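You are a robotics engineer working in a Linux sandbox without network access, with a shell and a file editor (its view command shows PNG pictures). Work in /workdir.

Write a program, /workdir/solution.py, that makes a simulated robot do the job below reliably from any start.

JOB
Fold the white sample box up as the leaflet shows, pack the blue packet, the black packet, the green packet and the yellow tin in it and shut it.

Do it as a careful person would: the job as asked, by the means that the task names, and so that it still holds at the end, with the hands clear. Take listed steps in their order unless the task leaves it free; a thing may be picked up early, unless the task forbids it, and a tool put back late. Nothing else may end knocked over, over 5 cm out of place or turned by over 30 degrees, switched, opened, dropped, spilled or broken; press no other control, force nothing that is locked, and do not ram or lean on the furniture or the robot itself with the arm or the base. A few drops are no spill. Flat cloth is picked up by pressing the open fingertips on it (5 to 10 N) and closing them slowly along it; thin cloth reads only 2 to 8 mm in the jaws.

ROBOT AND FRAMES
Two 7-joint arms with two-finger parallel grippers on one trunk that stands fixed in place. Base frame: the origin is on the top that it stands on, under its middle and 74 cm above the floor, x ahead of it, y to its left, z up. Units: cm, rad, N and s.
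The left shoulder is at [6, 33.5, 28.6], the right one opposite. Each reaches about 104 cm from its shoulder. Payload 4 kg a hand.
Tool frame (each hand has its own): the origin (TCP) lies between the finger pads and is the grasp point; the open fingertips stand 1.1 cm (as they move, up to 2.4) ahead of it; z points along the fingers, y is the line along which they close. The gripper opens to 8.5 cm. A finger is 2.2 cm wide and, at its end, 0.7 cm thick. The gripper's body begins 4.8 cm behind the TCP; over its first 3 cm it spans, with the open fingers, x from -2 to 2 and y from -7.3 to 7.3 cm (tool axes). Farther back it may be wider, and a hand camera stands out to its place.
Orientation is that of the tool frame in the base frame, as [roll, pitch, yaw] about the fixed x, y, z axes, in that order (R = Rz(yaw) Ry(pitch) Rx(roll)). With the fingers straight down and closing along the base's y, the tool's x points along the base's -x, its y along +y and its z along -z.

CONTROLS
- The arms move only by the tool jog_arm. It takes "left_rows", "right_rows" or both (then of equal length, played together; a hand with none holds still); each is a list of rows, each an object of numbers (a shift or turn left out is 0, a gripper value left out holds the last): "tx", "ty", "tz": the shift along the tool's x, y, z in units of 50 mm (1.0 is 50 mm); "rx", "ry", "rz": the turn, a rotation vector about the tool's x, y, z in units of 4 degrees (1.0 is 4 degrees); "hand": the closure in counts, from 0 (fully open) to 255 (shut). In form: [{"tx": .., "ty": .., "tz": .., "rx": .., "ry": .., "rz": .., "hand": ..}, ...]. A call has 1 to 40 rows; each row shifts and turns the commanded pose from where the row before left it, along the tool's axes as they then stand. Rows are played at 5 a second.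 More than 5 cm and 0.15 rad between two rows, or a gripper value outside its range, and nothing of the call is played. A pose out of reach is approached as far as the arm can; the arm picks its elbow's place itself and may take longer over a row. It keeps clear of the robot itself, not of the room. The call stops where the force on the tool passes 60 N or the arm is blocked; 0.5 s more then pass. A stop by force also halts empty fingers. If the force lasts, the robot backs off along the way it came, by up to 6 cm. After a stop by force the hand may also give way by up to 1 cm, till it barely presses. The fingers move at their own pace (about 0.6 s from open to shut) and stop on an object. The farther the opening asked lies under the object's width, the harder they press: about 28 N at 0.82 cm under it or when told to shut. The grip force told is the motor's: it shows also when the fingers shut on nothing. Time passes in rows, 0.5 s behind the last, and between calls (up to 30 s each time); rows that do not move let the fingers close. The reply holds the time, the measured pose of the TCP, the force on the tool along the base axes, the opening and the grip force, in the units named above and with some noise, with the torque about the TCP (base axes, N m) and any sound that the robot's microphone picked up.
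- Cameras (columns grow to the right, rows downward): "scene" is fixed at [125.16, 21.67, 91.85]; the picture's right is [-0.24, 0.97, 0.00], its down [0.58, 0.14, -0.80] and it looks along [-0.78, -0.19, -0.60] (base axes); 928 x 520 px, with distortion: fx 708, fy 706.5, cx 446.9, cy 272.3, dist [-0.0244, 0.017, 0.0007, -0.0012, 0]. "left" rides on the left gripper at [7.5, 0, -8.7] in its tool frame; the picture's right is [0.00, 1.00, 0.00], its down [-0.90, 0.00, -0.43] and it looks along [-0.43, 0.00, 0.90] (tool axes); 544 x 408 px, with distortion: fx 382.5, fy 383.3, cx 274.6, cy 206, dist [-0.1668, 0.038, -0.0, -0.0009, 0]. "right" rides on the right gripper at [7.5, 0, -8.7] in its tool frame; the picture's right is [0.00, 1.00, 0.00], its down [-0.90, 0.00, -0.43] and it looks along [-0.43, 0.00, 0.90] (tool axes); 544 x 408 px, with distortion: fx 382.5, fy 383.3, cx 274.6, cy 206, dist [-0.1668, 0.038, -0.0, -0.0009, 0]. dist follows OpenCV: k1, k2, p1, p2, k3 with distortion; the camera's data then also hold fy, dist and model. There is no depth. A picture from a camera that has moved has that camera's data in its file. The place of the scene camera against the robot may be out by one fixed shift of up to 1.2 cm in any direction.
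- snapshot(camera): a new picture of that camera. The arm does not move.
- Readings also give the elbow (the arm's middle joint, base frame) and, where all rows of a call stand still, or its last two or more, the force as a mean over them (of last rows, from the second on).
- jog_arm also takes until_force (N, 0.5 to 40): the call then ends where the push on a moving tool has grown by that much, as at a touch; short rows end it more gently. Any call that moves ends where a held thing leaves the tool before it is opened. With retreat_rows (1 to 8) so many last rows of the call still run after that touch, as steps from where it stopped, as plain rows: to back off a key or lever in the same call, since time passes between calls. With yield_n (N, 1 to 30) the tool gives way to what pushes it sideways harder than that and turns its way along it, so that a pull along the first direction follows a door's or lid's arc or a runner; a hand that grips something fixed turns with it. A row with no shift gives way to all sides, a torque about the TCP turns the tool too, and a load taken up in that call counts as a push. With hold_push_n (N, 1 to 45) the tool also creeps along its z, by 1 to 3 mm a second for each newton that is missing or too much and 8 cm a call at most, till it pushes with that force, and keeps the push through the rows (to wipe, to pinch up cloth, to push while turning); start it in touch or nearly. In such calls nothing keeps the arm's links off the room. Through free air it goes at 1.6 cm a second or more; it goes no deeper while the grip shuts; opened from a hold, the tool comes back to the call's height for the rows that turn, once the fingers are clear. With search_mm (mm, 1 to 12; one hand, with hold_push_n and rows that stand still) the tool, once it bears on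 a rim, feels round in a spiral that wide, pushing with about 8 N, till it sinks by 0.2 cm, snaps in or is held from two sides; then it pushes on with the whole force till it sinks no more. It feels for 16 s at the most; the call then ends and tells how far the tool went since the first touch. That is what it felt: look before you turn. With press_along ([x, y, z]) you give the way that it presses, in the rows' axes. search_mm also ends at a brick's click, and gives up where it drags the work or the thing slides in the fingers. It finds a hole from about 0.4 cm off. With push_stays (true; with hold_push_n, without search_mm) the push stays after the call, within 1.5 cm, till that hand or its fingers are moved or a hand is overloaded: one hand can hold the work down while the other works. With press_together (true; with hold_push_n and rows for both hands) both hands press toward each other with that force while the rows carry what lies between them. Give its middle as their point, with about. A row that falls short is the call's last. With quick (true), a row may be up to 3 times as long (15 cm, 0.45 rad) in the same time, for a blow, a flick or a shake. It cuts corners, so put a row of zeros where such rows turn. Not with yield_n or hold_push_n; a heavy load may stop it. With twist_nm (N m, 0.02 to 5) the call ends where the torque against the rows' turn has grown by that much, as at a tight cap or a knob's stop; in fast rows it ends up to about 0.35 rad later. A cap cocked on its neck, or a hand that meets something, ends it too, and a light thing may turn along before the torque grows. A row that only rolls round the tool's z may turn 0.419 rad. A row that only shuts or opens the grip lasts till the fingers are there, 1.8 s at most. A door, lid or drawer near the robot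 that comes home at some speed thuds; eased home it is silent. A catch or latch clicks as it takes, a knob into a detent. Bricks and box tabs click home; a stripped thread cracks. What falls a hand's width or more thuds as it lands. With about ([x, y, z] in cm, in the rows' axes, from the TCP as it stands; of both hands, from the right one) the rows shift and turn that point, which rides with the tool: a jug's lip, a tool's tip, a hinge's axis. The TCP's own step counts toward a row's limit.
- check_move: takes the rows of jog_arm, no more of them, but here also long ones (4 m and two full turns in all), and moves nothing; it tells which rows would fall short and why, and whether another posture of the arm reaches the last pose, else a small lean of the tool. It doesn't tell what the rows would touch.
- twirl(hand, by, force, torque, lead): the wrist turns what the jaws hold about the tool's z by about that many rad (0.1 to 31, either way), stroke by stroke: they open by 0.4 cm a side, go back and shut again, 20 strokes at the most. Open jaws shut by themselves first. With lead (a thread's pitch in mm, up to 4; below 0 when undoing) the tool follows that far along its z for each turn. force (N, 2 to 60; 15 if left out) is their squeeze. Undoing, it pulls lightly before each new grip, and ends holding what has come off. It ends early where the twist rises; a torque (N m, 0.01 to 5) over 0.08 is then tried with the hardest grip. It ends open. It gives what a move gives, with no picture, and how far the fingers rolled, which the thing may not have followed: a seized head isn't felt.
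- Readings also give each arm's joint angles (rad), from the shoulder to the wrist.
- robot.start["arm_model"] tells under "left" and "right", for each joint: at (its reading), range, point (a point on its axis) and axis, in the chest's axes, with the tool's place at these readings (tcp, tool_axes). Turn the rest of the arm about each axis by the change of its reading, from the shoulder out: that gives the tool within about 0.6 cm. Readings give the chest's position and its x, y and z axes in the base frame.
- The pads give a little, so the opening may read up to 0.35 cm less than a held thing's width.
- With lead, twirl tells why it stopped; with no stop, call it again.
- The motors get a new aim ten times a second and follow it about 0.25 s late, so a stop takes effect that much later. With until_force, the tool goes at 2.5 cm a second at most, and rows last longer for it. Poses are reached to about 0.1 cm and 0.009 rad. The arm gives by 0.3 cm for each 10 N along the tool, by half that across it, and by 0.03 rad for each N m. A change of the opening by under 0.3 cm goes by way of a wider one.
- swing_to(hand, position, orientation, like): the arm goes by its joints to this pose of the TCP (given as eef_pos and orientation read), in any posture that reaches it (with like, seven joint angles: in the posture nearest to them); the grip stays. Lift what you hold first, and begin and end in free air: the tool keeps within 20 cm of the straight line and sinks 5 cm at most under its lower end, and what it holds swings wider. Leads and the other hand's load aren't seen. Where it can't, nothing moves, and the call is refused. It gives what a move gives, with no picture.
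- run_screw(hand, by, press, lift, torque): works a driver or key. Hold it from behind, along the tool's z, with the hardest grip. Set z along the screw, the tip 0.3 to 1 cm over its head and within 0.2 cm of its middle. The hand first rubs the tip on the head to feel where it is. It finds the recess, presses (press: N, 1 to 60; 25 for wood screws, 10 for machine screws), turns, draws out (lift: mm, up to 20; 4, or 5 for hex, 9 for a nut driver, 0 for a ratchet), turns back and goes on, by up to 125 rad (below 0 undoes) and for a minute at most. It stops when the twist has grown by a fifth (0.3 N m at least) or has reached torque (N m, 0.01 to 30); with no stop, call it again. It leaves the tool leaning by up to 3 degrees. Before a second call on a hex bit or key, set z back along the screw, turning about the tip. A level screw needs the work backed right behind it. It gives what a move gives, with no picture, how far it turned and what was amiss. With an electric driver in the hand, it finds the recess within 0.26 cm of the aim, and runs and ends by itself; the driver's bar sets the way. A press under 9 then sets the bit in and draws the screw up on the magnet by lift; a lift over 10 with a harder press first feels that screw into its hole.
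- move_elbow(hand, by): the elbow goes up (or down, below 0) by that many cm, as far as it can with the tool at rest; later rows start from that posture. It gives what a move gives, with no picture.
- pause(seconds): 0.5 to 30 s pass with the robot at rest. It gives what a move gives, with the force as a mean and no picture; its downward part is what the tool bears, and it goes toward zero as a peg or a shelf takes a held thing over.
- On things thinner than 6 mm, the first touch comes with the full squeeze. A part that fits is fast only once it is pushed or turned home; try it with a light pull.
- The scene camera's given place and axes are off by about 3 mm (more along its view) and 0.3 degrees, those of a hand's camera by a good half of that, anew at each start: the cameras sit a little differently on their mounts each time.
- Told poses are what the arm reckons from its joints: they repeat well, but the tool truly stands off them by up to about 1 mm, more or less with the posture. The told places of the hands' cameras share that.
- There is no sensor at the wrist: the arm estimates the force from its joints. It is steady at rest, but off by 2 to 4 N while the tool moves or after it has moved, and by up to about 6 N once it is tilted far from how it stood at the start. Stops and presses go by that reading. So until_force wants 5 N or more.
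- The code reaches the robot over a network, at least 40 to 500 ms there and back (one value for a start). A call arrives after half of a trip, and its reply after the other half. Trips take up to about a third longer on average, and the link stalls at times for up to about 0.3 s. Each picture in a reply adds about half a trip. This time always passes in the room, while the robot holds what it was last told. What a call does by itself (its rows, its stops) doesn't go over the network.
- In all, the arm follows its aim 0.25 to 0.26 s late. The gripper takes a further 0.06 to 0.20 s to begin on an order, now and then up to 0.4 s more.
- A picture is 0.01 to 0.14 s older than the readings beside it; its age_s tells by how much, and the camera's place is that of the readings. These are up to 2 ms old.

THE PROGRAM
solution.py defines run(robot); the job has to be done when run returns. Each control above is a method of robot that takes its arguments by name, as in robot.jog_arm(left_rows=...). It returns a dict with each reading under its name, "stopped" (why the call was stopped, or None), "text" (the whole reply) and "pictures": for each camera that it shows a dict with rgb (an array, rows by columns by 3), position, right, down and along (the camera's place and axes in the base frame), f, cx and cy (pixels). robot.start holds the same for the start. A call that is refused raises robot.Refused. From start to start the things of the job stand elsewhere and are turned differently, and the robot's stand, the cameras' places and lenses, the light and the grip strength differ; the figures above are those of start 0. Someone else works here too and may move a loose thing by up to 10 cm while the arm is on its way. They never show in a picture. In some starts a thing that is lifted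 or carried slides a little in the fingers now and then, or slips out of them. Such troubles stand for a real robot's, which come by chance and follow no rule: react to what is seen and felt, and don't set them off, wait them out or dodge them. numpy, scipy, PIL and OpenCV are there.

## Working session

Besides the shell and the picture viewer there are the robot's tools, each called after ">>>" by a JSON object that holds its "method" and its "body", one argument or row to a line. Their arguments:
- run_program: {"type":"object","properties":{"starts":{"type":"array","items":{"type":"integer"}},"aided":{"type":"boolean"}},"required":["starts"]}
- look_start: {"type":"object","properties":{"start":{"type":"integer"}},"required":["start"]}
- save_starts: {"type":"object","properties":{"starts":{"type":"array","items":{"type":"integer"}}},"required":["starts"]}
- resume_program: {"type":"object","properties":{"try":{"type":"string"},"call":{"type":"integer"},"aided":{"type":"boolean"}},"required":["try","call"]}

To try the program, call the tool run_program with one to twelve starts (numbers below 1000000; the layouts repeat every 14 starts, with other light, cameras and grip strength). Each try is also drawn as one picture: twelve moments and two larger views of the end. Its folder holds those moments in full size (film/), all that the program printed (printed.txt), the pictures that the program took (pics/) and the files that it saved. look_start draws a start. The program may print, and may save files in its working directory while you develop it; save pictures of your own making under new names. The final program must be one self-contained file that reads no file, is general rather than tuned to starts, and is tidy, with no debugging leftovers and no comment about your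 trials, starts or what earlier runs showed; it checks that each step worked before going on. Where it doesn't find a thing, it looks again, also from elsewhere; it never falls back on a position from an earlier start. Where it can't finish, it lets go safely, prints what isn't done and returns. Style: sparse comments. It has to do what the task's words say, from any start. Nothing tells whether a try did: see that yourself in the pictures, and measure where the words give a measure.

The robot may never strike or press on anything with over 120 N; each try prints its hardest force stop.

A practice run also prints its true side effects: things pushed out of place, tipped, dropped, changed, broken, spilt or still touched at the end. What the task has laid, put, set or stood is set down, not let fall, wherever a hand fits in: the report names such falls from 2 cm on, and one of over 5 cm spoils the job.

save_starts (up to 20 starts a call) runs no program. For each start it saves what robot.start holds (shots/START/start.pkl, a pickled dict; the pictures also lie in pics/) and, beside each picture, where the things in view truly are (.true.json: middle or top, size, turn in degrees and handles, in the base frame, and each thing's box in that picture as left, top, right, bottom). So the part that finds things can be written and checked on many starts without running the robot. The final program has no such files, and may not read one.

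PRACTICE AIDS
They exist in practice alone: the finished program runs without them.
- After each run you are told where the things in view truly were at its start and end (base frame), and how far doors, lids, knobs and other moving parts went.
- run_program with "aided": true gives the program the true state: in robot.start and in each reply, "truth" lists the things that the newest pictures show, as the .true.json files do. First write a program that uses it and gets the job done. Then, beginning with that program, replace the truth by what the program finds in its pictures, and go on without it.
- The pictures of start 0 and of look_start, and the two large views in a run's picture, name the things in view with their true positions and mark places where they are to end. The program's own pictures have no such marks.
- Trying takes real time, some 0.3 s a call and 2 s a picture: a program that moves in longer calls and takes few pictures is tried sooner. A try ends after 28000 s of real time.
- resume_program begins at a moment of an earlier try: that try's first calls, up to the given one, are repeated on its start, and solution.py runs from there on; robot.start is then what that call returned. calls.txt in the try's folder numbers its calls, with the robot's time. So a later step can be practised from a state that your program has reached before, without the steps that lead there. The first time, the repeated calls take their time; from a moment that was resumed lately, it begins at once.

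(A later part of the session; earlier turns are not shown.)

```bash
cd /workdir/runs; for d in 040_start7 040_start10 040_start4; do echo "== $d"; grep -v '^      [0-9]' $d/log.txt | cut -c1-150; done | head -170
```

```text
== 040_start7
[32 76s 71r] survey at [ 52.4  13.5 177.4] err [-0.15 -0.01] 0.4 blu [45 43 -4] bla [43 57 28] gre [ 54  51 156] yel [62 45  0]
[32 76s 71r] FOLD s- left 0 8
   settle 0.11 bears 0.93
   look at [ 52.5  13.5 177.1] err [-0.26  0.01] 0.1 m0.98 n1 s-=86 | lbe=-10 lfe=-10 ls=84
[52 132s 112r] FOLD s+ right 0 7
   settle 0.00 bears 0.83
   look at [ 53.   13.3 177.5] err [-0.46  0.14] -0.5 m0.94 n1 s+=84 | lbe=-10 lfe=-10 ls=84 rbe=-12 rfe=-12 rs=85
[70 185s 154r] FOLD e-- left 1 0
   look at [ 52.8  13.4 177.8] err [-0.34  0.08] -0.2 m0.94 n1 e--=101 | lbe=-10 lfe=87 ls=84 rbe=-12 rfe=-12 rs=85
[86 225s 187r] FOLD e+- left 0 0
   look at [ 52.8  13.3 177.7] err [-0.26  0.13] -0.3 m0.95 n1 e+-=103 | lbe=-10 lfe=86 ls=84 rbe=-12 rfe=86 rs=85
[101 262s 219r] FOLD e++ right 0 0
   look at [ 52.8  13.3 177.7] err [-0.3   0.15] -0.3 m0.97 n1 e++=84 | lbe=-10 lfe=86 ls=84 rbe=85 rfe=86 rs=86
[116 298s 266r] SLIDE left [-9.  0.  5.] 0.0 to [ 52.8  -4.7 177.7] 10
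[125 339s 290r] FOLD e-+ right 0 0
   look at [ 52.9  -4.8 177.1] err [-0.32  0.11] 0.1 m0.98 n1 e-+=87 | lbe=88 lfe=86 ls=85 rbe=85 rfe=86 rs=86
[141 380s 325r] FOLD inner left 0 0
   settle 0.09 bears 0.73
   look at [ 53.   -4.7 177.4] err [-0.36 -0.03] 0.4 m0.99 n1 inner=21 | iw=15 wt=5
[158 418s 354r] FOLD front left 0 0
     >> 187 jog_arm heard: click, click
   look at [ 53.   -4.7 176.8] err [-0.13 -0.01] 0.8 m0.99 n1 front=90 | fw=90 iw=94 wt=85
[198 496s 448r] FOLD flap right 0 5
   settle 0.32 bears 0.96
   look at [ 52.9  -4.7 177.2] err [-0.02 -0.06] 1.2 m0.99 n1 flap=60 | fw=90 iw=94 lf=63 wt=85
[219 548s 485r] FOLD w- right 0 9
   settle 0.32 bears 0.85
   look at [ 53.   -4.5 176.7] err [-0.05 -0.19] 0.7 m0.98 n1 w-=103 | fw=90 iw=94 llwng=96 lf=62 wt=85
[238 593s 517r] FOLD w+ left 0 2
   settle 0.10 bears 0.75
   look at [ 53.3  -4.6 176.8] err [-0.09 -0.22] 0.8 m0.98 n1 w+=96 | fw=90 iw=94 llwng=96 lf=62 rlwng=95 wt=85
[257 646s 554r] PACK blue packet left db0.0 [45. 43. -4.] -> [ 57.  -2. 267.] err [0.2  0.05]
[269 673s 574r] PACK black packet left db0.0 [43. 57. 28.] -> [ 50.  -8. 265.] err [-0.1  0.5]
[282 703s 595r] PACK green packet left db0.0 [ 54.  51. 156.] -> [ 50.  -1. 266.] err [0.15 0.1 ]
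[297 747s 625r] PACK yellow tin left db0.0 [62. 45.  0.] -> [ 56.  -9. 266.] err [0.3  0.05]
[309 775s 654r] SLIDE left [-9.  0.  5.] 0.0 to [ 53.4  -4.5 165.6] 2
[318 805s 674r] FOLD lid right 0 0
   hover False at [ 53.4  -4.7 166. ] err [-0.07 -0.06] 0.0
[322 816s 681r] FOLD lid right 0 0
   look at [ 53.8  -5.2 165.5] err [-0.52  0.01] -0.5 m0.99 n2 lid=12 | fw=90 iw=96 llwng=96 l=15 lf=69 rlwng=95 wt=83
## Setback: the fold stands at only 12 degrees
   look at [ 53.4  -4.7 166.1] err [-0.   -0.35] 0.1 m0.96 n2 lid=10 | fw=90 iw=96 llwng=96 l=15 lf=69 rlwng=95 wt=83
[380 937s 810r] FOLD lid right 0 0
   look at [ 53.9  -5.1 165.3] err [-0.56 -0.01] -0.7 m0.98 n2 lid=13 | fw=90 iw=98 llwng=96 l=15 lf=71 rlwng=95 wt=81
## Setback: the fold stands at only 13 degrees
   look at [ 53.4  -4.6 165.8] err [ 0.04 -0.33] -0.3 m0.97 n2 lid=9 | fw=90 iw=98 llwng=96 l=15 lf=71 rlwng=95 wt=81
[440 1063s 952r] FOLD lid right 0 0
   look at [ 53.8  -5.  165.3] err [-0.54  0.09] -0.7 m0.98 n2 lid=14 | fw=90 iw=100 llwng=96 l=15 lf=73 rlwng=95 wt=79
## Setback: the fold stands at only 14 degrees
## Stopped, as the fold stands at only 14 degrees. Not done: lid
END 1110r fw=90 iw=100 lbe=69 lfe=90 llwng=96 ls=89 l=15 lf=73 rbe=67 rfe=90 rlwng=95 rs=89 wt=79
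== 040_start10
[28 68s 64r] survey at [ 12.1 -15.3 144.6] err [0.1 0.1] -0.4 blu [ 40   2 105] bla [ 4 10 74] gre [32  9 92] yel [26 16  0]
[28 68s 67r] SLIDE left [0. 3. 3.] 0.0 to [ 20.1 -15.3 144.6] 5
[41 109s 91r] PARK blue packet right db0.0 [ 40.   2. 105.] -> [14. 18.  0.] err [ 0.05 -0.1 ]
[50 138s 109r] PARK green packet right db0.0 [32.  9. 92.] -> [12. 10.  0.] err [0.05 0.  ]
[59 162s 124r] SLIDE left [0. 3. 3.] 0.0 to [ 34.5  -1.9 145.4] 10
[70 192s 146r] FOLD s+ right 0 7
   settle 0.26 bears 0.67
   look at [ 30.5  -7.2 145.2] err [0.2  0.06] 0.2 m0.98 n1 s+=87 | rbe=-13 rfe=-13 rs=85
[92 255s 196r] FOLD s- left 0 5
   settle 0.00 bears 0.87
   look at [ 30.5  -7.1 145. ] err [0.13 0.03] 0.0 m0.94 n1 s-=84 | lbe=-10 lfe=-10 ls=84 rbe=-13 rfe=-13 rs=85
[111 313s 240r] FOLD e-- left 1 21
   look at [ 30.5  -7.3 144.9] err [0.02 0.15] -0.1 m0.94 n1 e--=99 | lbe=-10 lfe=86 ls=85 rbe=-13 rfe=-13 rs=85
[128 348s 266r] FOLD e+- left 0 21
   look at [ 30.5  -7.2 145. ] err [0.11 0.09] -0.0 m0.93 n1 e+-=103 | lbe=-10 lfe=86 ls=85 rbe=-13 rfe=87 rs=84
[144 381s 291r] FOLD e-+ right 0 0
   look at [ 30.5  -7.3 144.8] err [0.06 0.16] -0.2 m0.98 n1 e-+=86 | lbe=86 lfe=86 ls=85 rbe=-13 rfe=87 rs=84
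[159 416s 332r] SLIDE left [-9.  0.  5.] 0.0 to [ 36.5   0.7 124.8] 5
[168 446s 350r] FOLD e++ left 0 0
   look at [ 36.4   0.6 125. ] err [-0.   0.3] -0.0 m0.99 n1 e++=87 | lbe=86 lfe=86 ls=85 rbe=86 rfe=86 rs=84
[185 484s 387r] FOLD inner left 0 1
   settle 0.17 bears 0.87
   look at [ 36.8   0.8 124.8] err [ 0.01 -0.21] -0.2 m0.99 n1 inner=0 | iw=16 wt=4
[202 520s 415r] FOLD front left 1 2
     >> 239 jog_arm heard: click, click
   look at [ 36.2   0.7 125.9] err [-0.03  0.12] -0.1 m0.99 n1 front=90 | fw=90 iw=96 wt=83
[246 612s 511r] FOLD w- left 0 1
   settle 0.00 bears 0.95
   look at [ 36.    1.  126.4] err [0.23 0.04] 0.4 m0.99 n1 w-=103 | fw=90 iw=96 llwng=97 wt=83
[265 666s 555r] SLIDE left [-9.  0.  5.] 0.0 to [ 42.    7.  126.4] 4
[274 694s 573r] FOLD w+ right 0 9
   settle 0.13 bears 0.78
   look at [ 41.9   7.  126.9] err [0.28 0.02] -0.1 m0.97 n1 w+=105 | fw=90 iw=97 llwng=97 rlwng=94 wt=82
[295 745s 615r] FOLD flap left 0 21
   settle 0.00 bears 0.79
   look at [ 42.2   7.1 127.1] err [ 0.22 -0.12] 1.1 m0.97 n1 flap=58 | fw=90 iw=97 llwng=97 lf=62 rlwng=94 wt=82
[315 795s 654r] PACK blue packet right db0.0 [14. 18.  0.] -> [ 46.   6. 397.] err [ 0.  -0.1]
## Setback: the blue packet slipped out
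[328 825s 675r] PACK blue packet left db0.0 [ 46.   6. 397.] -> [ 46.   6. 217.] err [ 4.03 -1.5 ]
   found blue packet [42.  8. 33.] err [-0.2  0. ]
[332 832s 681r] PACK blue packet left db0.0 [42.  8. 33.] -> [ 46.   6. 217.] err [-0.2  0. ]
## Setback: the arms stopped on their way: stopped in row 10 (left hand): the held thing left the tool; the comma
[345 857s 698r] PACK blue packet left db0.0 [ 43.   7. 217.] -> [ 46.   6. 396.] err [ 0.47 -0.42]
   found blue packet [42.  8. 21.] err [-0.  -0.1]
[349 864s 704r] PACK blue packet left db0.0 [42.  8. 21.] -> [ 46.   6. 396.] err [-0.  -0.1]
[361 892s 723r] PARK black packet right db3.5 [ 4. 10. 74.] -> [18. 16.  0.] err [0. 0.]
[371 918s 739r] PACK black packet right db0.0 [18. 16.  0.] -> [ 37.   8. 217.] err [14.   5.5]
[383 946s 759r] PACK green packet right db0.0 [12. 10.  0.] -> [ 43.  11. 397.] err [-0.1  0.1]
[394 971s 780r] PACK yellow tin right db0.0 [26. 16.  0.] -> [ 40.   2. 216.] err [-0.1  0. ]
[405 1000s 803r] SLIDE left [-9.  0.  5.] 0.0 to [ 42.1   4.9 176.3] 6
[414 1025s 820r] FOLD lid right 0 0
   look at [ 42.4   5.  175.5] err [-0.39  0.11] -1.5 m0.98 n2 lid=17 | bw=2 fw=90 iw=99 llwng=97 l=14 lf=49 rlwng=94 wt=80
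## Setback: the fold stands at only 17 degrees
   look at [ 41.8   5.2 176.7] err [ 0.18 -0.02] -0.3 m0.97 n2 lid=10 | bw=2 fw=90 iw=99 llwng=97 l=14 lf=49 rlwng=94 wt=80
[473 1141s 960r] FOLD lid right 0 0
   hover False at [ 41.6   5.4 176.7] err [ 0.43 -0.21] -0.3
[477 1155s 971r] FOLD lid right 0 0
     >> 481 jog_arm stopped in row 13 (left hand): the force on the tool changed by as much as was asked
## Setback: the left hand met something on its way down
   look at [ 41.9   4.6 175.9] err [ 0.07 -0.05] -0.1 m0.97 n2 lid=10 | bw=2 fw=90 iw=99 llwng=97 l=14 lf=69 rlwng=94 wt=80
[490 1184s 999r] FOLD lid right 0 0
   look at [ 42.2   4.2 174.4] err [-0.42  0.22] -1.6 m0.98 n2 lid=18 | bw=3 fw=90 iw=101 llwng=97 l=14 lf=72 rlwng=94 wt=78
## Setback: the fold stands at only 18 degrees
## Stopped, as the fold stands at only 18 degrees. Not done: lid
END 1151r bw=3 fw=90 iw=101 lbe=68 lfe=90 llwng=97 ls=90 l=14 lf=72 rbe=69 rfe=90 rlwng=94 rs=89 wt=78
== 040_start4
[35 81s 75r] survey at [ 23.4 -28.3  43.5] err [0.03 0.02] 0.5 blu [ 44 -49 114] bla [ 36 -51 138] gre [ 45 -19  75] yel [ 25 -58  30]
[35 81s 77r] SLIDE left [0. 3. 3.] 0.0 to [ 21.4 -32.3  43.5] 3
[47 117s 98r] FOLD s+ left 0 21
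   settle 0.00 bears 0.88
   look at [ 21.7 -31.4  43.5] err [0.07 0.11] -0.5 m0.97 n1 s+=90 | rbe=-12 rfe=-12 rs=85
[66 171s 143r] SLIDE left [9. 0. 5.] 0.0 to [ 31.7 -27.4  63.5] 6
[77 211s 173r] PARK green packet right db0.0 [ 45. -19.  75.] -> [44. 10. 30.] err [-0.05 -0.1 ]
[86 240s 198r] SLIDE left [9. 0. 5.] 0.0 to [ 41.7 -27.1  93.5] 6
[96 275s 221r] FOLD s- right 0 6
   settle 0.00 bears 0.92
   look at [ 41.4 -26.9  93.4] err [0.13 0.35] 0.4 m0.93 n1 s-=87 | lbe=-12 lfe=-12 ls=85 rbe=-12 rfe=-12 rs=85
[114 323s 260r] FOLD e-- right 1 9
   look at [ 41.3 -26.6  93.3] err [0.45 0.41] 0.3 m0.95 n1 e--=99 | lbe=-12 lfe=86 ls=86 rbe=-12 rfe=-12 rs=85
[132 376s 296r] FOLD e+- right 1 19
   look at [ 41.4 -26.9  93.1] err [-0.01  0.25] 0.1 m0.95 n1 e+-=82 | lbe=-12 lfe=86 ls=86 rbe=-12 rfe=88 rs=84
[150 427s 336r] PARK black packet right db0.5 [ 36. -51. 138.] -> [ 12.  -4. 150.] err [ 0.  -0.1]
     >> 158 jog_arm stopped in row 15 (right hand): the force on the tool changed by as much as was asked
[160 458s 361r] SLIDE right [-9.  0.  5.] 0.0 to [ 43.4 -26.9 133.1] 5
[169 485s 384r] PARK blue packet right db0.5 [ 44. -49. 114.] -> [ 16. -16. 240.] err [-0.25 -0.  ]
[178 517s 410r] PARK yellow tin right db0.5 [ 25. -58.  30.] -> [ 24. -20.   0.] err [-0.3  -0.15]
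[187 544s 432r] SLIDE right [-9.  0.  5.] 0.0 to [  45.3  -40.6 -166.9] 8
[196 571s 451r] FOLD e-+ right 1 5
   look at [  45.3  -40.5 -167.1] err [0.06 0.02] -0.1 m0.97 n1 e-+=103 | lbe=86 lfe=86 ls=86 rbe=-12 rfe=87 rs=84
[211 614s 480r] FOLD e++ right 0 5
   look at [  45.2  -40.2 -166.8] err [ 0.12 -0.3 ] 0.2 m0.99 n1 e++=106 | lbe=86 lfe=86 ls=86 rbe=87 rfe=87 rs=85
[226 657s 508r] FOLD inner left 0 0
   settle 0.28 bears 0.72
   look at [  45.4  -40.6 -167. ] err [-0.05  0.03] 0.0 m0.99 n1 inner=27 | iw=11 wt=7
[242 700s 541r] SLIDE right [-9.  0.  5.] 0.0 to [ 45.4 -26.6 163. ] 8
[252 729s 559r] FOLD front left 0 0
     >> 284 jog_arm heard: click, click
   look at [ 45.8 -26.5 161.9] err [-0.   -0.07] -0.1 m0.99 n1 front=89 | fw=89 iw=92 wt=88
[292 814s 658r] FOLD w- right 0 8
   settle 0.00 bears 0.91
   look at [ 45.6 -26.5 162. ] err [ 0.1 -0. ] 0.0 m0.99 n1 w-=99 | fw=89 iw=92 llwng=95 wt=88
[313 879s 707r] FOLD flap right 0 17
   settle 0.00 bears 0.94
   look at [ 45.7 -26.3 162. ] err [ 0.13 -0.21] 0.0 m0.98 n1 flap=60 | fw=89 iw=92 llwng=95 lf=63 wt=88
[332 932s 753r] SLIDE right [-9.  0.  5.] 0.0 to [  39.7  -26.3 -178. ] 4
[342 960s 778r] SLIDE right [-9.  0.  5.] 0.0 to [ 45.6 -32.1 101.4] 9
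[352 989s 802r] FOLD w+ left 0 0
[352 989s 802r] PARK yellow tin right db0.5 [ 24. -20.   0.] -> [ 38. -54.   0.] err [0.2 0.1]
[361 1012s 817r] FOLD w+ left 0 0
   settle 0.16 bears 0.83
   look at [ 45.6 -32.4 101.5] err [-0.04 -0.25] -0.5 m0.98 n1 w+=92 | fw=89 iw=92 llwng=95 lf=63 rlwng=94 wt=88
[381 1067s 858r] PACK blue packet right db0.5 [ 16. -16. 240.] -> [ 49. -35. 191.] err [0.  0.1]
   found yellow tin [ 38. -54.   0.] err [-0.1  0.3]
[395 1101s 885r] PACK black packet right db0.0 [ 12.  -4. 150.] -> [ 41. -30. 192.] err [ 0.2 -0.1]
   found yellow tin [ 38. -54.   0.] err [-0.05  0.  ]
[410 1138s 918r] PACK green packet right db0.0 [44. 10. 30.] -> [ 48. -28. 372.] err [0. 0.]
   found yellow tin [ 38. -54.   0.] err [-0.05 -0.1 ]
```

```bash
cd /workdir/runs; awk '/\[322 816s/,/Setback/' 040_start7/log.txt | cut -c1-190; ls 040_start7 | head -80 | tr '\n' ' '; tail -20 040_start4/log.txt | cut -c1-150 | grep -v '^      [0-9]'
```

```text
[322 816s 681r] FOLD lid right 0 0
      330 [pinch]) l p [ 0.16 -7.34  5.  ] lag [-0.16  0.01  0.01] F [ 0. -1.  1.] gap 0.96 | fw=90 iw=96 lfe=90 ls=89 lf=62 rfe=90 rs=89 wt=84 | [0.07 0.06] -0
      332 [loosen][1:2] r p [ 0.02 29.88  2.07] lag [-0.02 -0.08  0.06] F [-1.  1.  0.] gap 8.50 | fw=90 iw=96 lfe=90 ls=89 lf=66 rfe=90 rs=89 wt=84 | [0.07 0.06] -0
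      334 [loosen][2:] r p [ 0.07 12.02 19.7 ] lag [-0.03 -0.06  0.17] F [-1.  1. -1.] gap 8.50 | fw=90 iw=96 lfe=90 ls=89 lf=66 rfe=90 rs=89 wt=84 | [0.05 0.15] -0
      337 [back] r p [-0.05 32.4   7.45] lag [ 0.05 -0.01  0.16] F [-1. -1.  0.] gap 8.50 | fw=90 iw=96 lfe=90 ls=89 lf=49 rfe=90 rs=89 wt=84 | [0.05 0.15] -0
      339 [up] r p [0.09 9.42 8.72] lag [-0.09 -0.05  0.24] F [-1.  2.  1.] gap 8.50 | fw=90 iw=96 lfe=90 ls=89 l=16 lf=49 rfe=90 rs=89 wt=84 | [-0.05  0.13] -0
      342 [wait]) r p [ 0.05 10.97  8.56] lag [-0.05  0.    0.2 ] F [-1.  1. -0.] gap 8.50 | fw=90 iw=96 lfe=90 ls=89 l=16 lf=49 rfe=90 rs=89 wt=84 | [-0.05  0.13] -0
      344 [let_go] l p [  0.11 -14.03   8.04] lag [-0.11 -0.07  0.01] F [-1. -0.  1.] gap 8.50 | fw=90 iw=96 lfe=90 ls=89 l=16 lf=49 rfe=90 rs=89 wt=83 | [-0.05  0.13] -0
      346 [stop] l p [ 0.08 -8.85  3.06] lag [-0.08 -0.1  -0.01] F [-1. -1. -0.] gap 8.50 | fw=90 iw=96 lfe=90 ls=89 l=15 lf=49 rfe=90 rs=89 wt=83 | [-0.07  0.23] -0
      348 [start] r p [0.09 7.86 8.72] lag [-0.04  0.03  0.26] F [-1.  2. -1.] gap 8.50 | fw=90 iw=96 lfe=90 ls=89 l=15 lf=49 rfe=90 rs=89 wt=83 | [-0.07  0.23] -0
      350 [duck] l p [ 0.16 -9.27  2.9 ] lag [-0.16 -0.05 -0.04] F [-3. -0.  0.] gap 8.50 | fw=90 iw=96 lfe=90 ls=89 l=15 lf=49 rfe=90 rs=89 wt=83 | [-0.    0.35] -0
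      352 [tip] r p [0.15 6.32 7.03] lag [-0.07 -0.05  0.23] F [-2.  1. -0.] gap 8.50 | fw=90 iw=96 lfe=90 ls=89 l=15 lf=49 rfe=90 rs=89 wt=83 | [-0.    0.35] -0
      354 [pin] r p [0.26 8.33 5.38] lag [ 0.01 -0.05  0.14] F [-2.  2.  0.] gap 8.50 | fw=90 iw=96 lfe=90 ls=89 l=15 lf=49 rfe=90 rs=89 wt=83 | [-0.    0.35] -0
      356 [reach] l p [ 0.16 -8.65 13.42] lag [-0.16 -0.07  0.07] F [-3. -1.  0.] gap 8.50 | fw=90 iw=96 lfe=90 ls=89 l=15 lf=49 rfe=90 rs=89 wt=83 | [-0.    0.35] -0
      358 [tuck] l p [ 0.2  -7.7   6.65] lag [-0.2  -0.08  0.1 ] F [-0. -1.  1.] gap 8.50 | fw=90 iw=96 lfe=90 ls=89 l=15 lf=49 rfe=90 rs=89 wt=83 | [-0.    0.35] -0
      360 [over] l p [ 0.06 -4.1  11.87] lag [-0.06 -0.09  0.08] F [ 0. -1.  0.] gap 8.50 | fw=90 iw=96 lfe=90 ls=89 l=15 lf=49 rfe=90 rs=89 wt=83 | [-0.    0.35] -0
      362 [press] l p [ 0.19 -4.06  6.14] lag [-0.15 -0.05  0.06] F [ 1. -1. -1.] gap 8.50 | fw=90 iw=96 lfe=90 ls=89 l=15 lf=49 rfe=90 rs=89 wt=83 | [-0.    0.35] -0
      365 [leave] r p [ 0.02 10.47  9.14] lag [-0.02  0.01  0.22] F [-1.  1.  1.] gap 8.50 | fw=90 iw=96 lfe=90 ls=89 l=15 lf=49 rfe=90 rs=89 wt=83 | [-0.    0.35] -0
      367 [leave][:1] l p [ 0.08 -4.07  7.21] lag [-0.08 -0.03  0.04] F [-1. -1.  0.] gap 8.50 | fw=90 iw=96 lfe=90 ls=89 l=15 lf=49 rfe=90 rs=89 wt=83 | [-0.    0.35] -0
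      369 [leave][1:] l p [ 0.12 -4.06 10.97] lag [-0.12 -0.04  0.08] F [ 1. -0. -1.] gap 8.50 | fw=90 iw=96 lfe=90 ls=89 l=15 lf=49 rfe=90 rs=89 wt=83 | [-0.    0.35] -0
   look at [ 53.8  -5.2 165.5] err [-0.52  0.01] -0.5 m0.99 n2 lid=12 | fw=90 iw=96 llwng=96 l=15 lf=69 rlwng=95 wt=83
## Setback: the fold stands at only 12 degrees
calls.txt film film.png log.txt look026.pkl look052.pkl look070.pkl look086.pkl look101.pkl look116.pkl look125.pkl look141.pkl look158.pkl look198.pkl look219.pkl look238.pkl look257.pkl look269.pkl look282.pkl look297.pkl look309.pkl look318.pkl look322.pkl look373.pkl look380.pkl look433.pkl look440.pkl look494.pkl pics printed.txt shots0.png shots1.png shots2.png shots3.png shots4.png solution.py state032.pkl state052.pkl state070.pkl state086.pkl state101.pkl state116.pkl state125.pkl state141.pkl state158.pkl state198.pkl state219.pkl state238.pkl state257.pkl state269.pkl state282.pkl state297.pkl state309.pkl state318.pkl state322.pkl state380.pkl state440.pkl    look at [ 43.4 -26.1 154. ] err [0.28 0.1 ] -0.0 m0.98 n2 lid=17 | bw=4 fw=90 iw=96 llwng=95 l=14 lf=72 rlwng=94 wt=83
## Setback: the fold stands at only 17 degrees
## Stopped, as the fold stands at only 17 degrees. Not done: lid
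END 1534r bw=4 fw=90 iw=96 lbe=86 lfe=90 llwng=95 ls=90 l=14 lf=72 rbe=69 rfe=90 rlwng=94 rs=89 wt=83
```

```bash
cd /workdir/dev; grep -n "def .*lid\|def close\|def shut" steps.py lib2.py; awk '/^def .*lid/,/^def [a-k]/' steps.py | head -120
```

```text
steps.py:87:def lidflaps(g,w,h):
steps.py:107:def lid_up(g,w,h):
steps.py:120:def shut(g,w,h):
def lidflaps(g,w,h):
    for sg in(-1,1):
        f=fold(g,w,(sg*8.19,21.3,0),sg*X,4.22,166,2,9,gap=4.5); H=g.at((-sg*4.5,20,.3),facing(down(sg*X,10),-sg*X),4.5)
        g.travel({h:(H[0]+Z,*H[1:]),w:next(f)},9); g.hold(h,H,30); g.show(h,'hold'); next(f); g.lift(h); g.box(); log('call',g.calls-1)
        if sg<0: g.travel({h:g.at((0,-5,12),facing(-Z,-Y),4.5),w:g.at((5,28,12),facing(-Z,Y),4.5)})
    f=fold(g,w,(0,27.04,0),Y,4.2,112,2,9); H=g.at((0,18,.3),facing(down(Y,20),-Y),0)
    g.travel({h:(H[0]+Z,*H[1:]),w:next(f)},9); g.hold(h,H,30); g.show(h,'hold'); next(f); g.lift(h); g.box(); log('call',g.calls-1)
def pack(g,h):
    spots={'blue packet':(-3.2,-2.4,3.6),'yellow tin':(-2.7,4.3,4.8),'green packet':(3.1,-3.3,4),'black packet':(3.4,3.4,3)}
    for k,(x,y,w) in spots.items():
        t=g.truth[k]; a=t['yaw'] if 'packet' in k else 90; d=np.array([cos(a),sin(a),0]); pass
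        R0=g.B@facing(-Z,-Y); d*=np.sign(d@R0[:,0]); R=facing(-Z,d); p=np.array(t['centre'])*[1,1,0]+(.5+tipz(w))*Z
        g.travel({h:(p+3*Z,R,w+2.5)},13); g.go(h,[(p,R)],1.5); g.go(h,[(p,R,w-1)]*4)
        T=g.at((x,y,.82),facing(-Z,-Y),w)
        g.travel({h:(T[0]+6*Z,T[1])},9.6); g.go(h,[(T[0]+Z,T[1])],1.5); g.go(h,[T[:2]],.4)
        g.go(h,[(*T[:2],w+.7)]*3); g.lift(h,12); g.snap(h)
    g.box(); log('call',g.calls-1)
    for k in spots: log(k,g.B.T@(g.truth[k]['centre']-g.c))

e2=lambda a:np.array([cos(a),sin(a)])
def lid_up(g,w,h):
    def P(y,z,t=0):
        R=facing(down(-Y,t),Y); return g.at((0,y,z),R,off=-1.1*R[:,0])
    def show(tag): g.show(w,tag); g.angles()
    H=g.at((0,-7.33,2.6),facing(-Z,-X),1,cmd=4)
    g.travel({h:(H[0]+4*Z,*H[1:]),w:P(30.5,1.2,10)},10); g.go(h,[H],1.5); g.go(h,[(*H[:2],0)]*4); g.show(h,'pinch')
    A=lambda a:P(*([7.66,.15]+5.11*e2(.7*a)+14.27*e2(a)+(1.3+a/80)*e2(a+68)+.15*e2(a-22)),10)
    g.go(w,[P(28.6,1.2,10)],.7)
    g.go(w,[A(a) for a in(0,5,12,22,35,50,65,80)],1.2); g.wait(2); show(80)
    g.go(w,[A(a) for a in(65,50,35,25,15)],1.2); g.go(w,[P(31,7,20)],1.2); show('rest')
    for way in([P(29,4.5,30),P(23.5,4.5,30)],[P(20.5,10.3,30)],[P(16,14,30),P(12.8,14.3,30)],[P(10,11.5,30)],[P(7.9,8.6,30)]):
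        g.go(w,way,1.2); show('up')
    g.wait(2); g.go(w,[P(9.5,8.4,30)],1); g.go(h,[(*H[:2],3)]*3); show('let go'); g.lift(h,10); log('call',g.calls-1)
def shut(g,w,h):
    def P(y,z,t=30,F=(0,0,0)):
        R=facing(down(-Y,t),Y); return g.at((0,y,z),R,off=-1.1*R[:,0],F=F)
    def Q(y,z,t=0,F=(0,0,0)):
        R=facing(down(Y,t),-Y); return g.at((0,y,z),R,off=-1.1*R[:,0],F=F)
    def show(tag,k=w): g.show(k,tag); g.angles()
    L=lambda th,s:[7.66,5.26]+s*e2(90+th)+.15*e2(th)
    g.travel({h:Q(-12,7)},9); g.go(h,[Q(-12,2),Q(-7.85,2)],1); show('stop',h)
    g.go(w,[P(*L(a,3.5),F=-3*Y) for a in(5,20)],.6); show(20)
    g.go(h,[Q(-7.85,2.5,30)],.6)
    g.go(w,[P(*L(a,3.5),F=-3*Y) for a in(35,45)],.6); show(45)
    g.go(w,[P(*L(60,3.2),F=-3*Y-3*Z)],.6); show(60)
    g.go(w,[P(*L(60,1),F=-3*Y-10*Z),P(*L(60,1),F=-3*Y-22*Z)],.4); show('hold'); log('call',g.calls-1)
    C=lambda f,p,d=2.2:[7.66,5.26]+14.27*e2(180-f)+d*e2(180-f+p)+.15*e2(90-f+p)
    g.go(h,[Q(-12,4,30),Q(-12,14,15),Q(*C(30,59)+[-.7,1.3],15)],2)
    for f,p in((30,59),(26,80),(22,100),(17,105),(12,102)):
        g.go(h,[Q(*C(f,p),15)],.4); show('tuck',h)
    g.go(h,[Q(-8,7,15),Q(-8,11,10),Q(-3,11,10)],1.2); show('free',h)
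    g.go(w,[P(*L(60,1)),P(9,9)],1); show('off'); log('call',g.calls-1)
    g.go(h,[Q(-3,5.8,0),Q(-3,5.4,0,-8*Z)],.5); show('down',h); g.lift(h,12); g.lift(w,14); g.wait(3); show('end')
```

View /workdir/runs/040_start7/shots1.png

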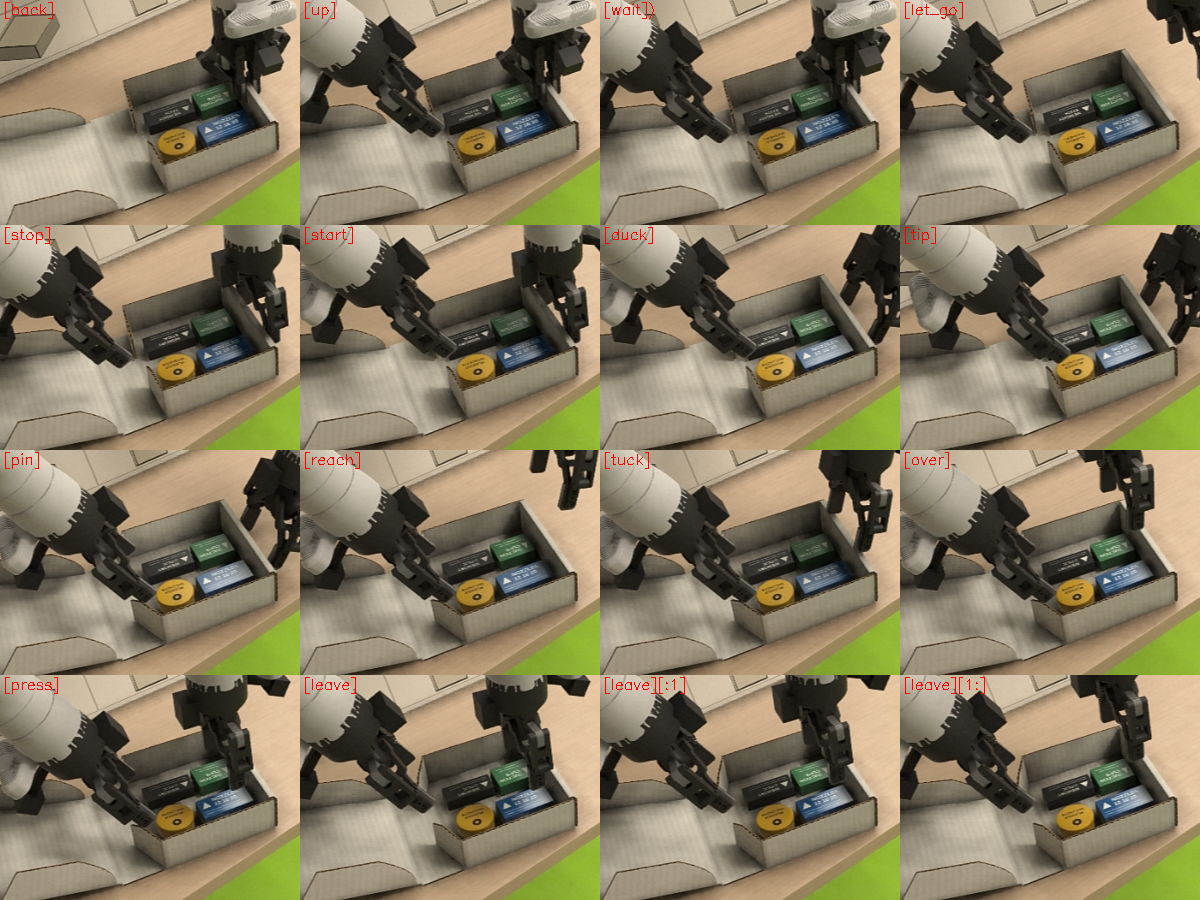

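```bash
cd /workdir/runs; grep -l "lid_up\|pinch" */solution.py | head; for d in $(ls -d 0[0-3]*/); do if grep -q "let go" $d/printed.txt $d/log.txt 2>/dev/null; then echo $d; fi; done
```

```text
006_start21/solution.py
006_start7/solution.py
007_start21/solution.py
007_start7/solution.py
009_start12/solution.py
009_start21/solution.py
009_start7/solution.py
012_start7/solution.py
013_start7/solution.py
014_start7/solution.py
028_start7/
```

```bash
cd /workdir/runs; cat 028_start7/log.txt 028_start7/printed.txt 2>/dev/null | cut -c1-200 | tail -50; ls 028_start7 028_start7/pics | head -60 | tr '\n' ' '; ls -d 02[5-9]* 03[0-5]*
```

```text
green packet [ 3.08 -3.27  1.3 ]
black packet [3.44 3.35 1.2 ]
pinch l t 428.0 p [ 0.01 -7.36  4.89] err [-0.01  0.03  0.12] F [-0.  2. -1.] gap 0.96
80 r t 437.8 p [ 0.01 12.35 20.74] err [-0.01  0.04 -0.12] F [0. 1. 2.] gap 8.51
   ANG  llwng=93 l=14 lf=75 rlwng=92 | [51.2, 13.5, 0.2] 177.0 0
rest r t 444.2 p [-0.01 32.26  7.65] err [ 0.01  0.13 -0.04] F [-2.  1.  1.] gap 8.51
   ANG  llwng=93 l=-2 lf=59 rlwng=92 | [51.1, 13.5, 0.2] 177.0 0
up r t 446.6 p [-0.02 25.12  4.92] err [ 0.02 -0.15 -0.06] F [-2.  7.  1.] gap 8.51
   ANG  bw=24 llwng=93 l=-1 lf=60 rlwng=92 | [51.2, 13.8, 0.2] 177.0 0
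up r t 448.5 p [ 0.   21.93 10.73] err [-0.    0.05 -0.07] F [-1.  1.  0.] gap 8.51
   ANG  bw=41 llwng=93 l=3 lf=59 rlwng=92 | [51.2, 13.5, 0.2] 177.0 0
up r t 450.9 p [ 0.   14.25 14.72] err [-0.    0.03 -0.06] F [-2.  3. -1.] gap 8.51
   ANG  bw=66 llwng=93 l=8 lf=59 rlwng=92 | [51.1, 13.5, 0.2] 177.0 0
up r t 452.4 p [ 0.02 11.41 11.89] err [-0.02  0.07 -0.03] F [-0.  3.  1.] gap 8.51
   ANG  bw=75 llwng=93 l=8 lf=58 rlwng=92 | [51.1, 13.5, 0.2] 177.0 0
up r t 453.8 p [0.   9.29 8.99] err [-0.    0.08 -0.03] F [-2.  4.  1.] gap 8.51
   ANG  bw=88 llwng=93 l=6 rlwng=92 | [51.2, 13.5, 0.2] 177.0 0
let go r t 459.1 p [ 0.01 10.88  8.83] err [-0.01  0.1  -0.07] F [-2.  2. -1.] gap 8.51
   ANG  bw=79 llwng=93 l=4 rlwng=92 | [51.2, 13.5, 0.2] 177.0 0
call 64
stop l t 466.7 p [-0.   -8.97  2.96] err [0.   0.02 0.09] F [ 2. -1. -1.] gap 8.48
   ANG  bw=78 llwng=93 l=5 lf=58 rlwng=92 | [51.2, 13.5, 0.2] 177.0 0
20 r t 468.6 p [0.05 8.   9.04] err [ 0.02 -0.08 -0.02] F [-0.  8.  3.] gap 8.51
   ANG  bw=90 llwng=93 l=17 rlwng=92 | [51.2, 13.7, 0.2] 177.0 0
45 r t 471.6 p [-0.04  6.69  8.34] err [ 0.11 -0.08 -0.08] F [-2.  6.  1.] gap 8.51
   ANG  bw=90 llwng=93 l=43 rlwng=92 | [51.2, 13.6, 0.2] 177.0 0
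60 r t 472.7 p [0.05 6.18 7.56] err [ 0.09  0.17 -0.29] F [-1.  4.  5.] gap 8.51
   ANG  bw=90 llwng=93 l=59 lf=58 rlwng=92 | [51.2, 13.4, 0.2] 177.0 0
hold r t 475.3 p [0.23 8.35 6.29] err [ 0.28  0.35 -1.08] F [-2.  1. 14.] gap 8.58
   ANG  bw=90 llwng=93 l=58 lf=58 rlwng=92 | [51.2, 13.4, 0.1] 177.0 0
call 76
tuck l t 479.9 p [-0.04 -8.11 12.15] err [0.04 0.08 0.04] F [-1. -0.  2.] gap 8.51
   ANG  bw=90 llwng=93 l=59 lf=63 rlwng=92 | [51.2, 13.4, 0.1] 177.0 0
tuck l t 481.6 p [-0.04 -7.97 10.54] err [0.04 0.06 0.01] F [-1. -1.  0.] gap 8.51
   ANG  bw=90 llwng=93 l=63 lf=79 rlwng=92 | [51.2, 13.4, 0.1] 177.0 0
tuck l t 483.2 p [-0.06 -7.58  9.15] err [0.06 0.08 0.06] F [ 0. -3. -0.] gap 8.51
   ANG  bw=89 llwng=93 l=68 lf=94 rlwng=92 | [51.2, 13.4, 0.1] 177.0 0
tuck l t 484.7 p [-0.04 -7.67  7.98] err [ 0.04  0.13 -0.02] F [-1. -2.  0.] gap 8.51
   ANG  bw=88 llwng=93 l=74 lf=97 rlwng=92 | [51.2, 13.4, 0.1] 177.0 0
tuck l t 486.3 p [-0.04 -7.88  6.67] err [0.04 0.1  0.08] F [-1. -1.  2.] gap 8.51
   ANG  bw=89 llwng=93 l=79 lf=95 rlwng=92 | [51.2, 13.4, 0.1] 177.0 0
free l t 489.3 p [-0.04 -4.36 11.8 ] err [0.04 0.09 0.04] F [-0. -0.  1.] gap 8.48
   ANG  bw=89 llwng=93 l=79 lf=96 rlwng=92 | [51.2, 13.4, 0.1] 177.0 0
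off r t 491.2 p [ 0.06 10.43  9.38] err [-0.06  0.05 -0.02] F [-1.  1.  0.] gap 8.51
   ANG  bw=86 llwng=93 l=72 lf=59 rlwng=92 | [51.2, 13.6, 0.2] 177.0 0
call 91
down l t 494.4 p [-0.08 -4.16  6.81] err [ 0.26  0.   -0.62] F [-0. -1. 13.] gap 8.58
   ANG  bw=90 llwng=93 l=89 lf=7 rlwng=92 | [51.2, 13.5, 0.2] 177.0 0
end r t 500.7 p [ 0.1  10.34 14.09] err [-0.03  0.05 -0.09] F [-2.  1. -2.] gap 8.51
   ANG  bw=85 llwng=93 l=72 lf=29 rlwng=92 | [51.2, 13.5, 0.2] 177.0 0
028_start7: calls.txt film film.png log.txt pics printed.txt solution.py  028_start7/pics: 292_scene.json 292_scene.png 293_scene.json 293_scene.png 303_left.json 303_left.png 313_left.json 313_left.png 323_left.json 323_left.png 333_left.json 333_left.png 340_scene.json 340_scene.png 343_scene.json 343_scene.png 345_scene.json 345_scene.png 347_scene.json 347_scene.png 349_scene.json 349_scene.png 351_scene.json 351_scene.png 353_scene.json 353_scene.png 357_scene.json 357_scene.png 361_scene.json 361_scene.png 363_scene.json 363_scene.png 366_scene.json 366_scene.png 368_scene.json 368_scene.png 370_scene.json 370_scene.png 373_scene.json 373_scene.png 375_scene.json 375_scene.png 377_scene.json 377_scene.png 379_scene.json 379_scene.png 381_scene.json 381_scene.png 383_scene.json 383_scene.png 025_start7
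026_start7
027_start7
028_start7
029_start7
030_start0
030_start1
030_start10
030_start11
030_start12
030_start13
030_start2
030_start3
030_start4
030_start5
030_start6
030_start8
031_start14
031_start15
031_start16
031_start18
031_start20
031_start22
031_start23
031_start24
031_start25
031_start26
031_start27
032_start0
032_start1
032_start10
032_start11
032_start12
032_start2
032_start3
032_start4
032_start5
032_start6
032_start8
032_start9
033_start10
033_start7
034_start10
034_start4
034_start7
035_start10
035_start4
035_start7
```

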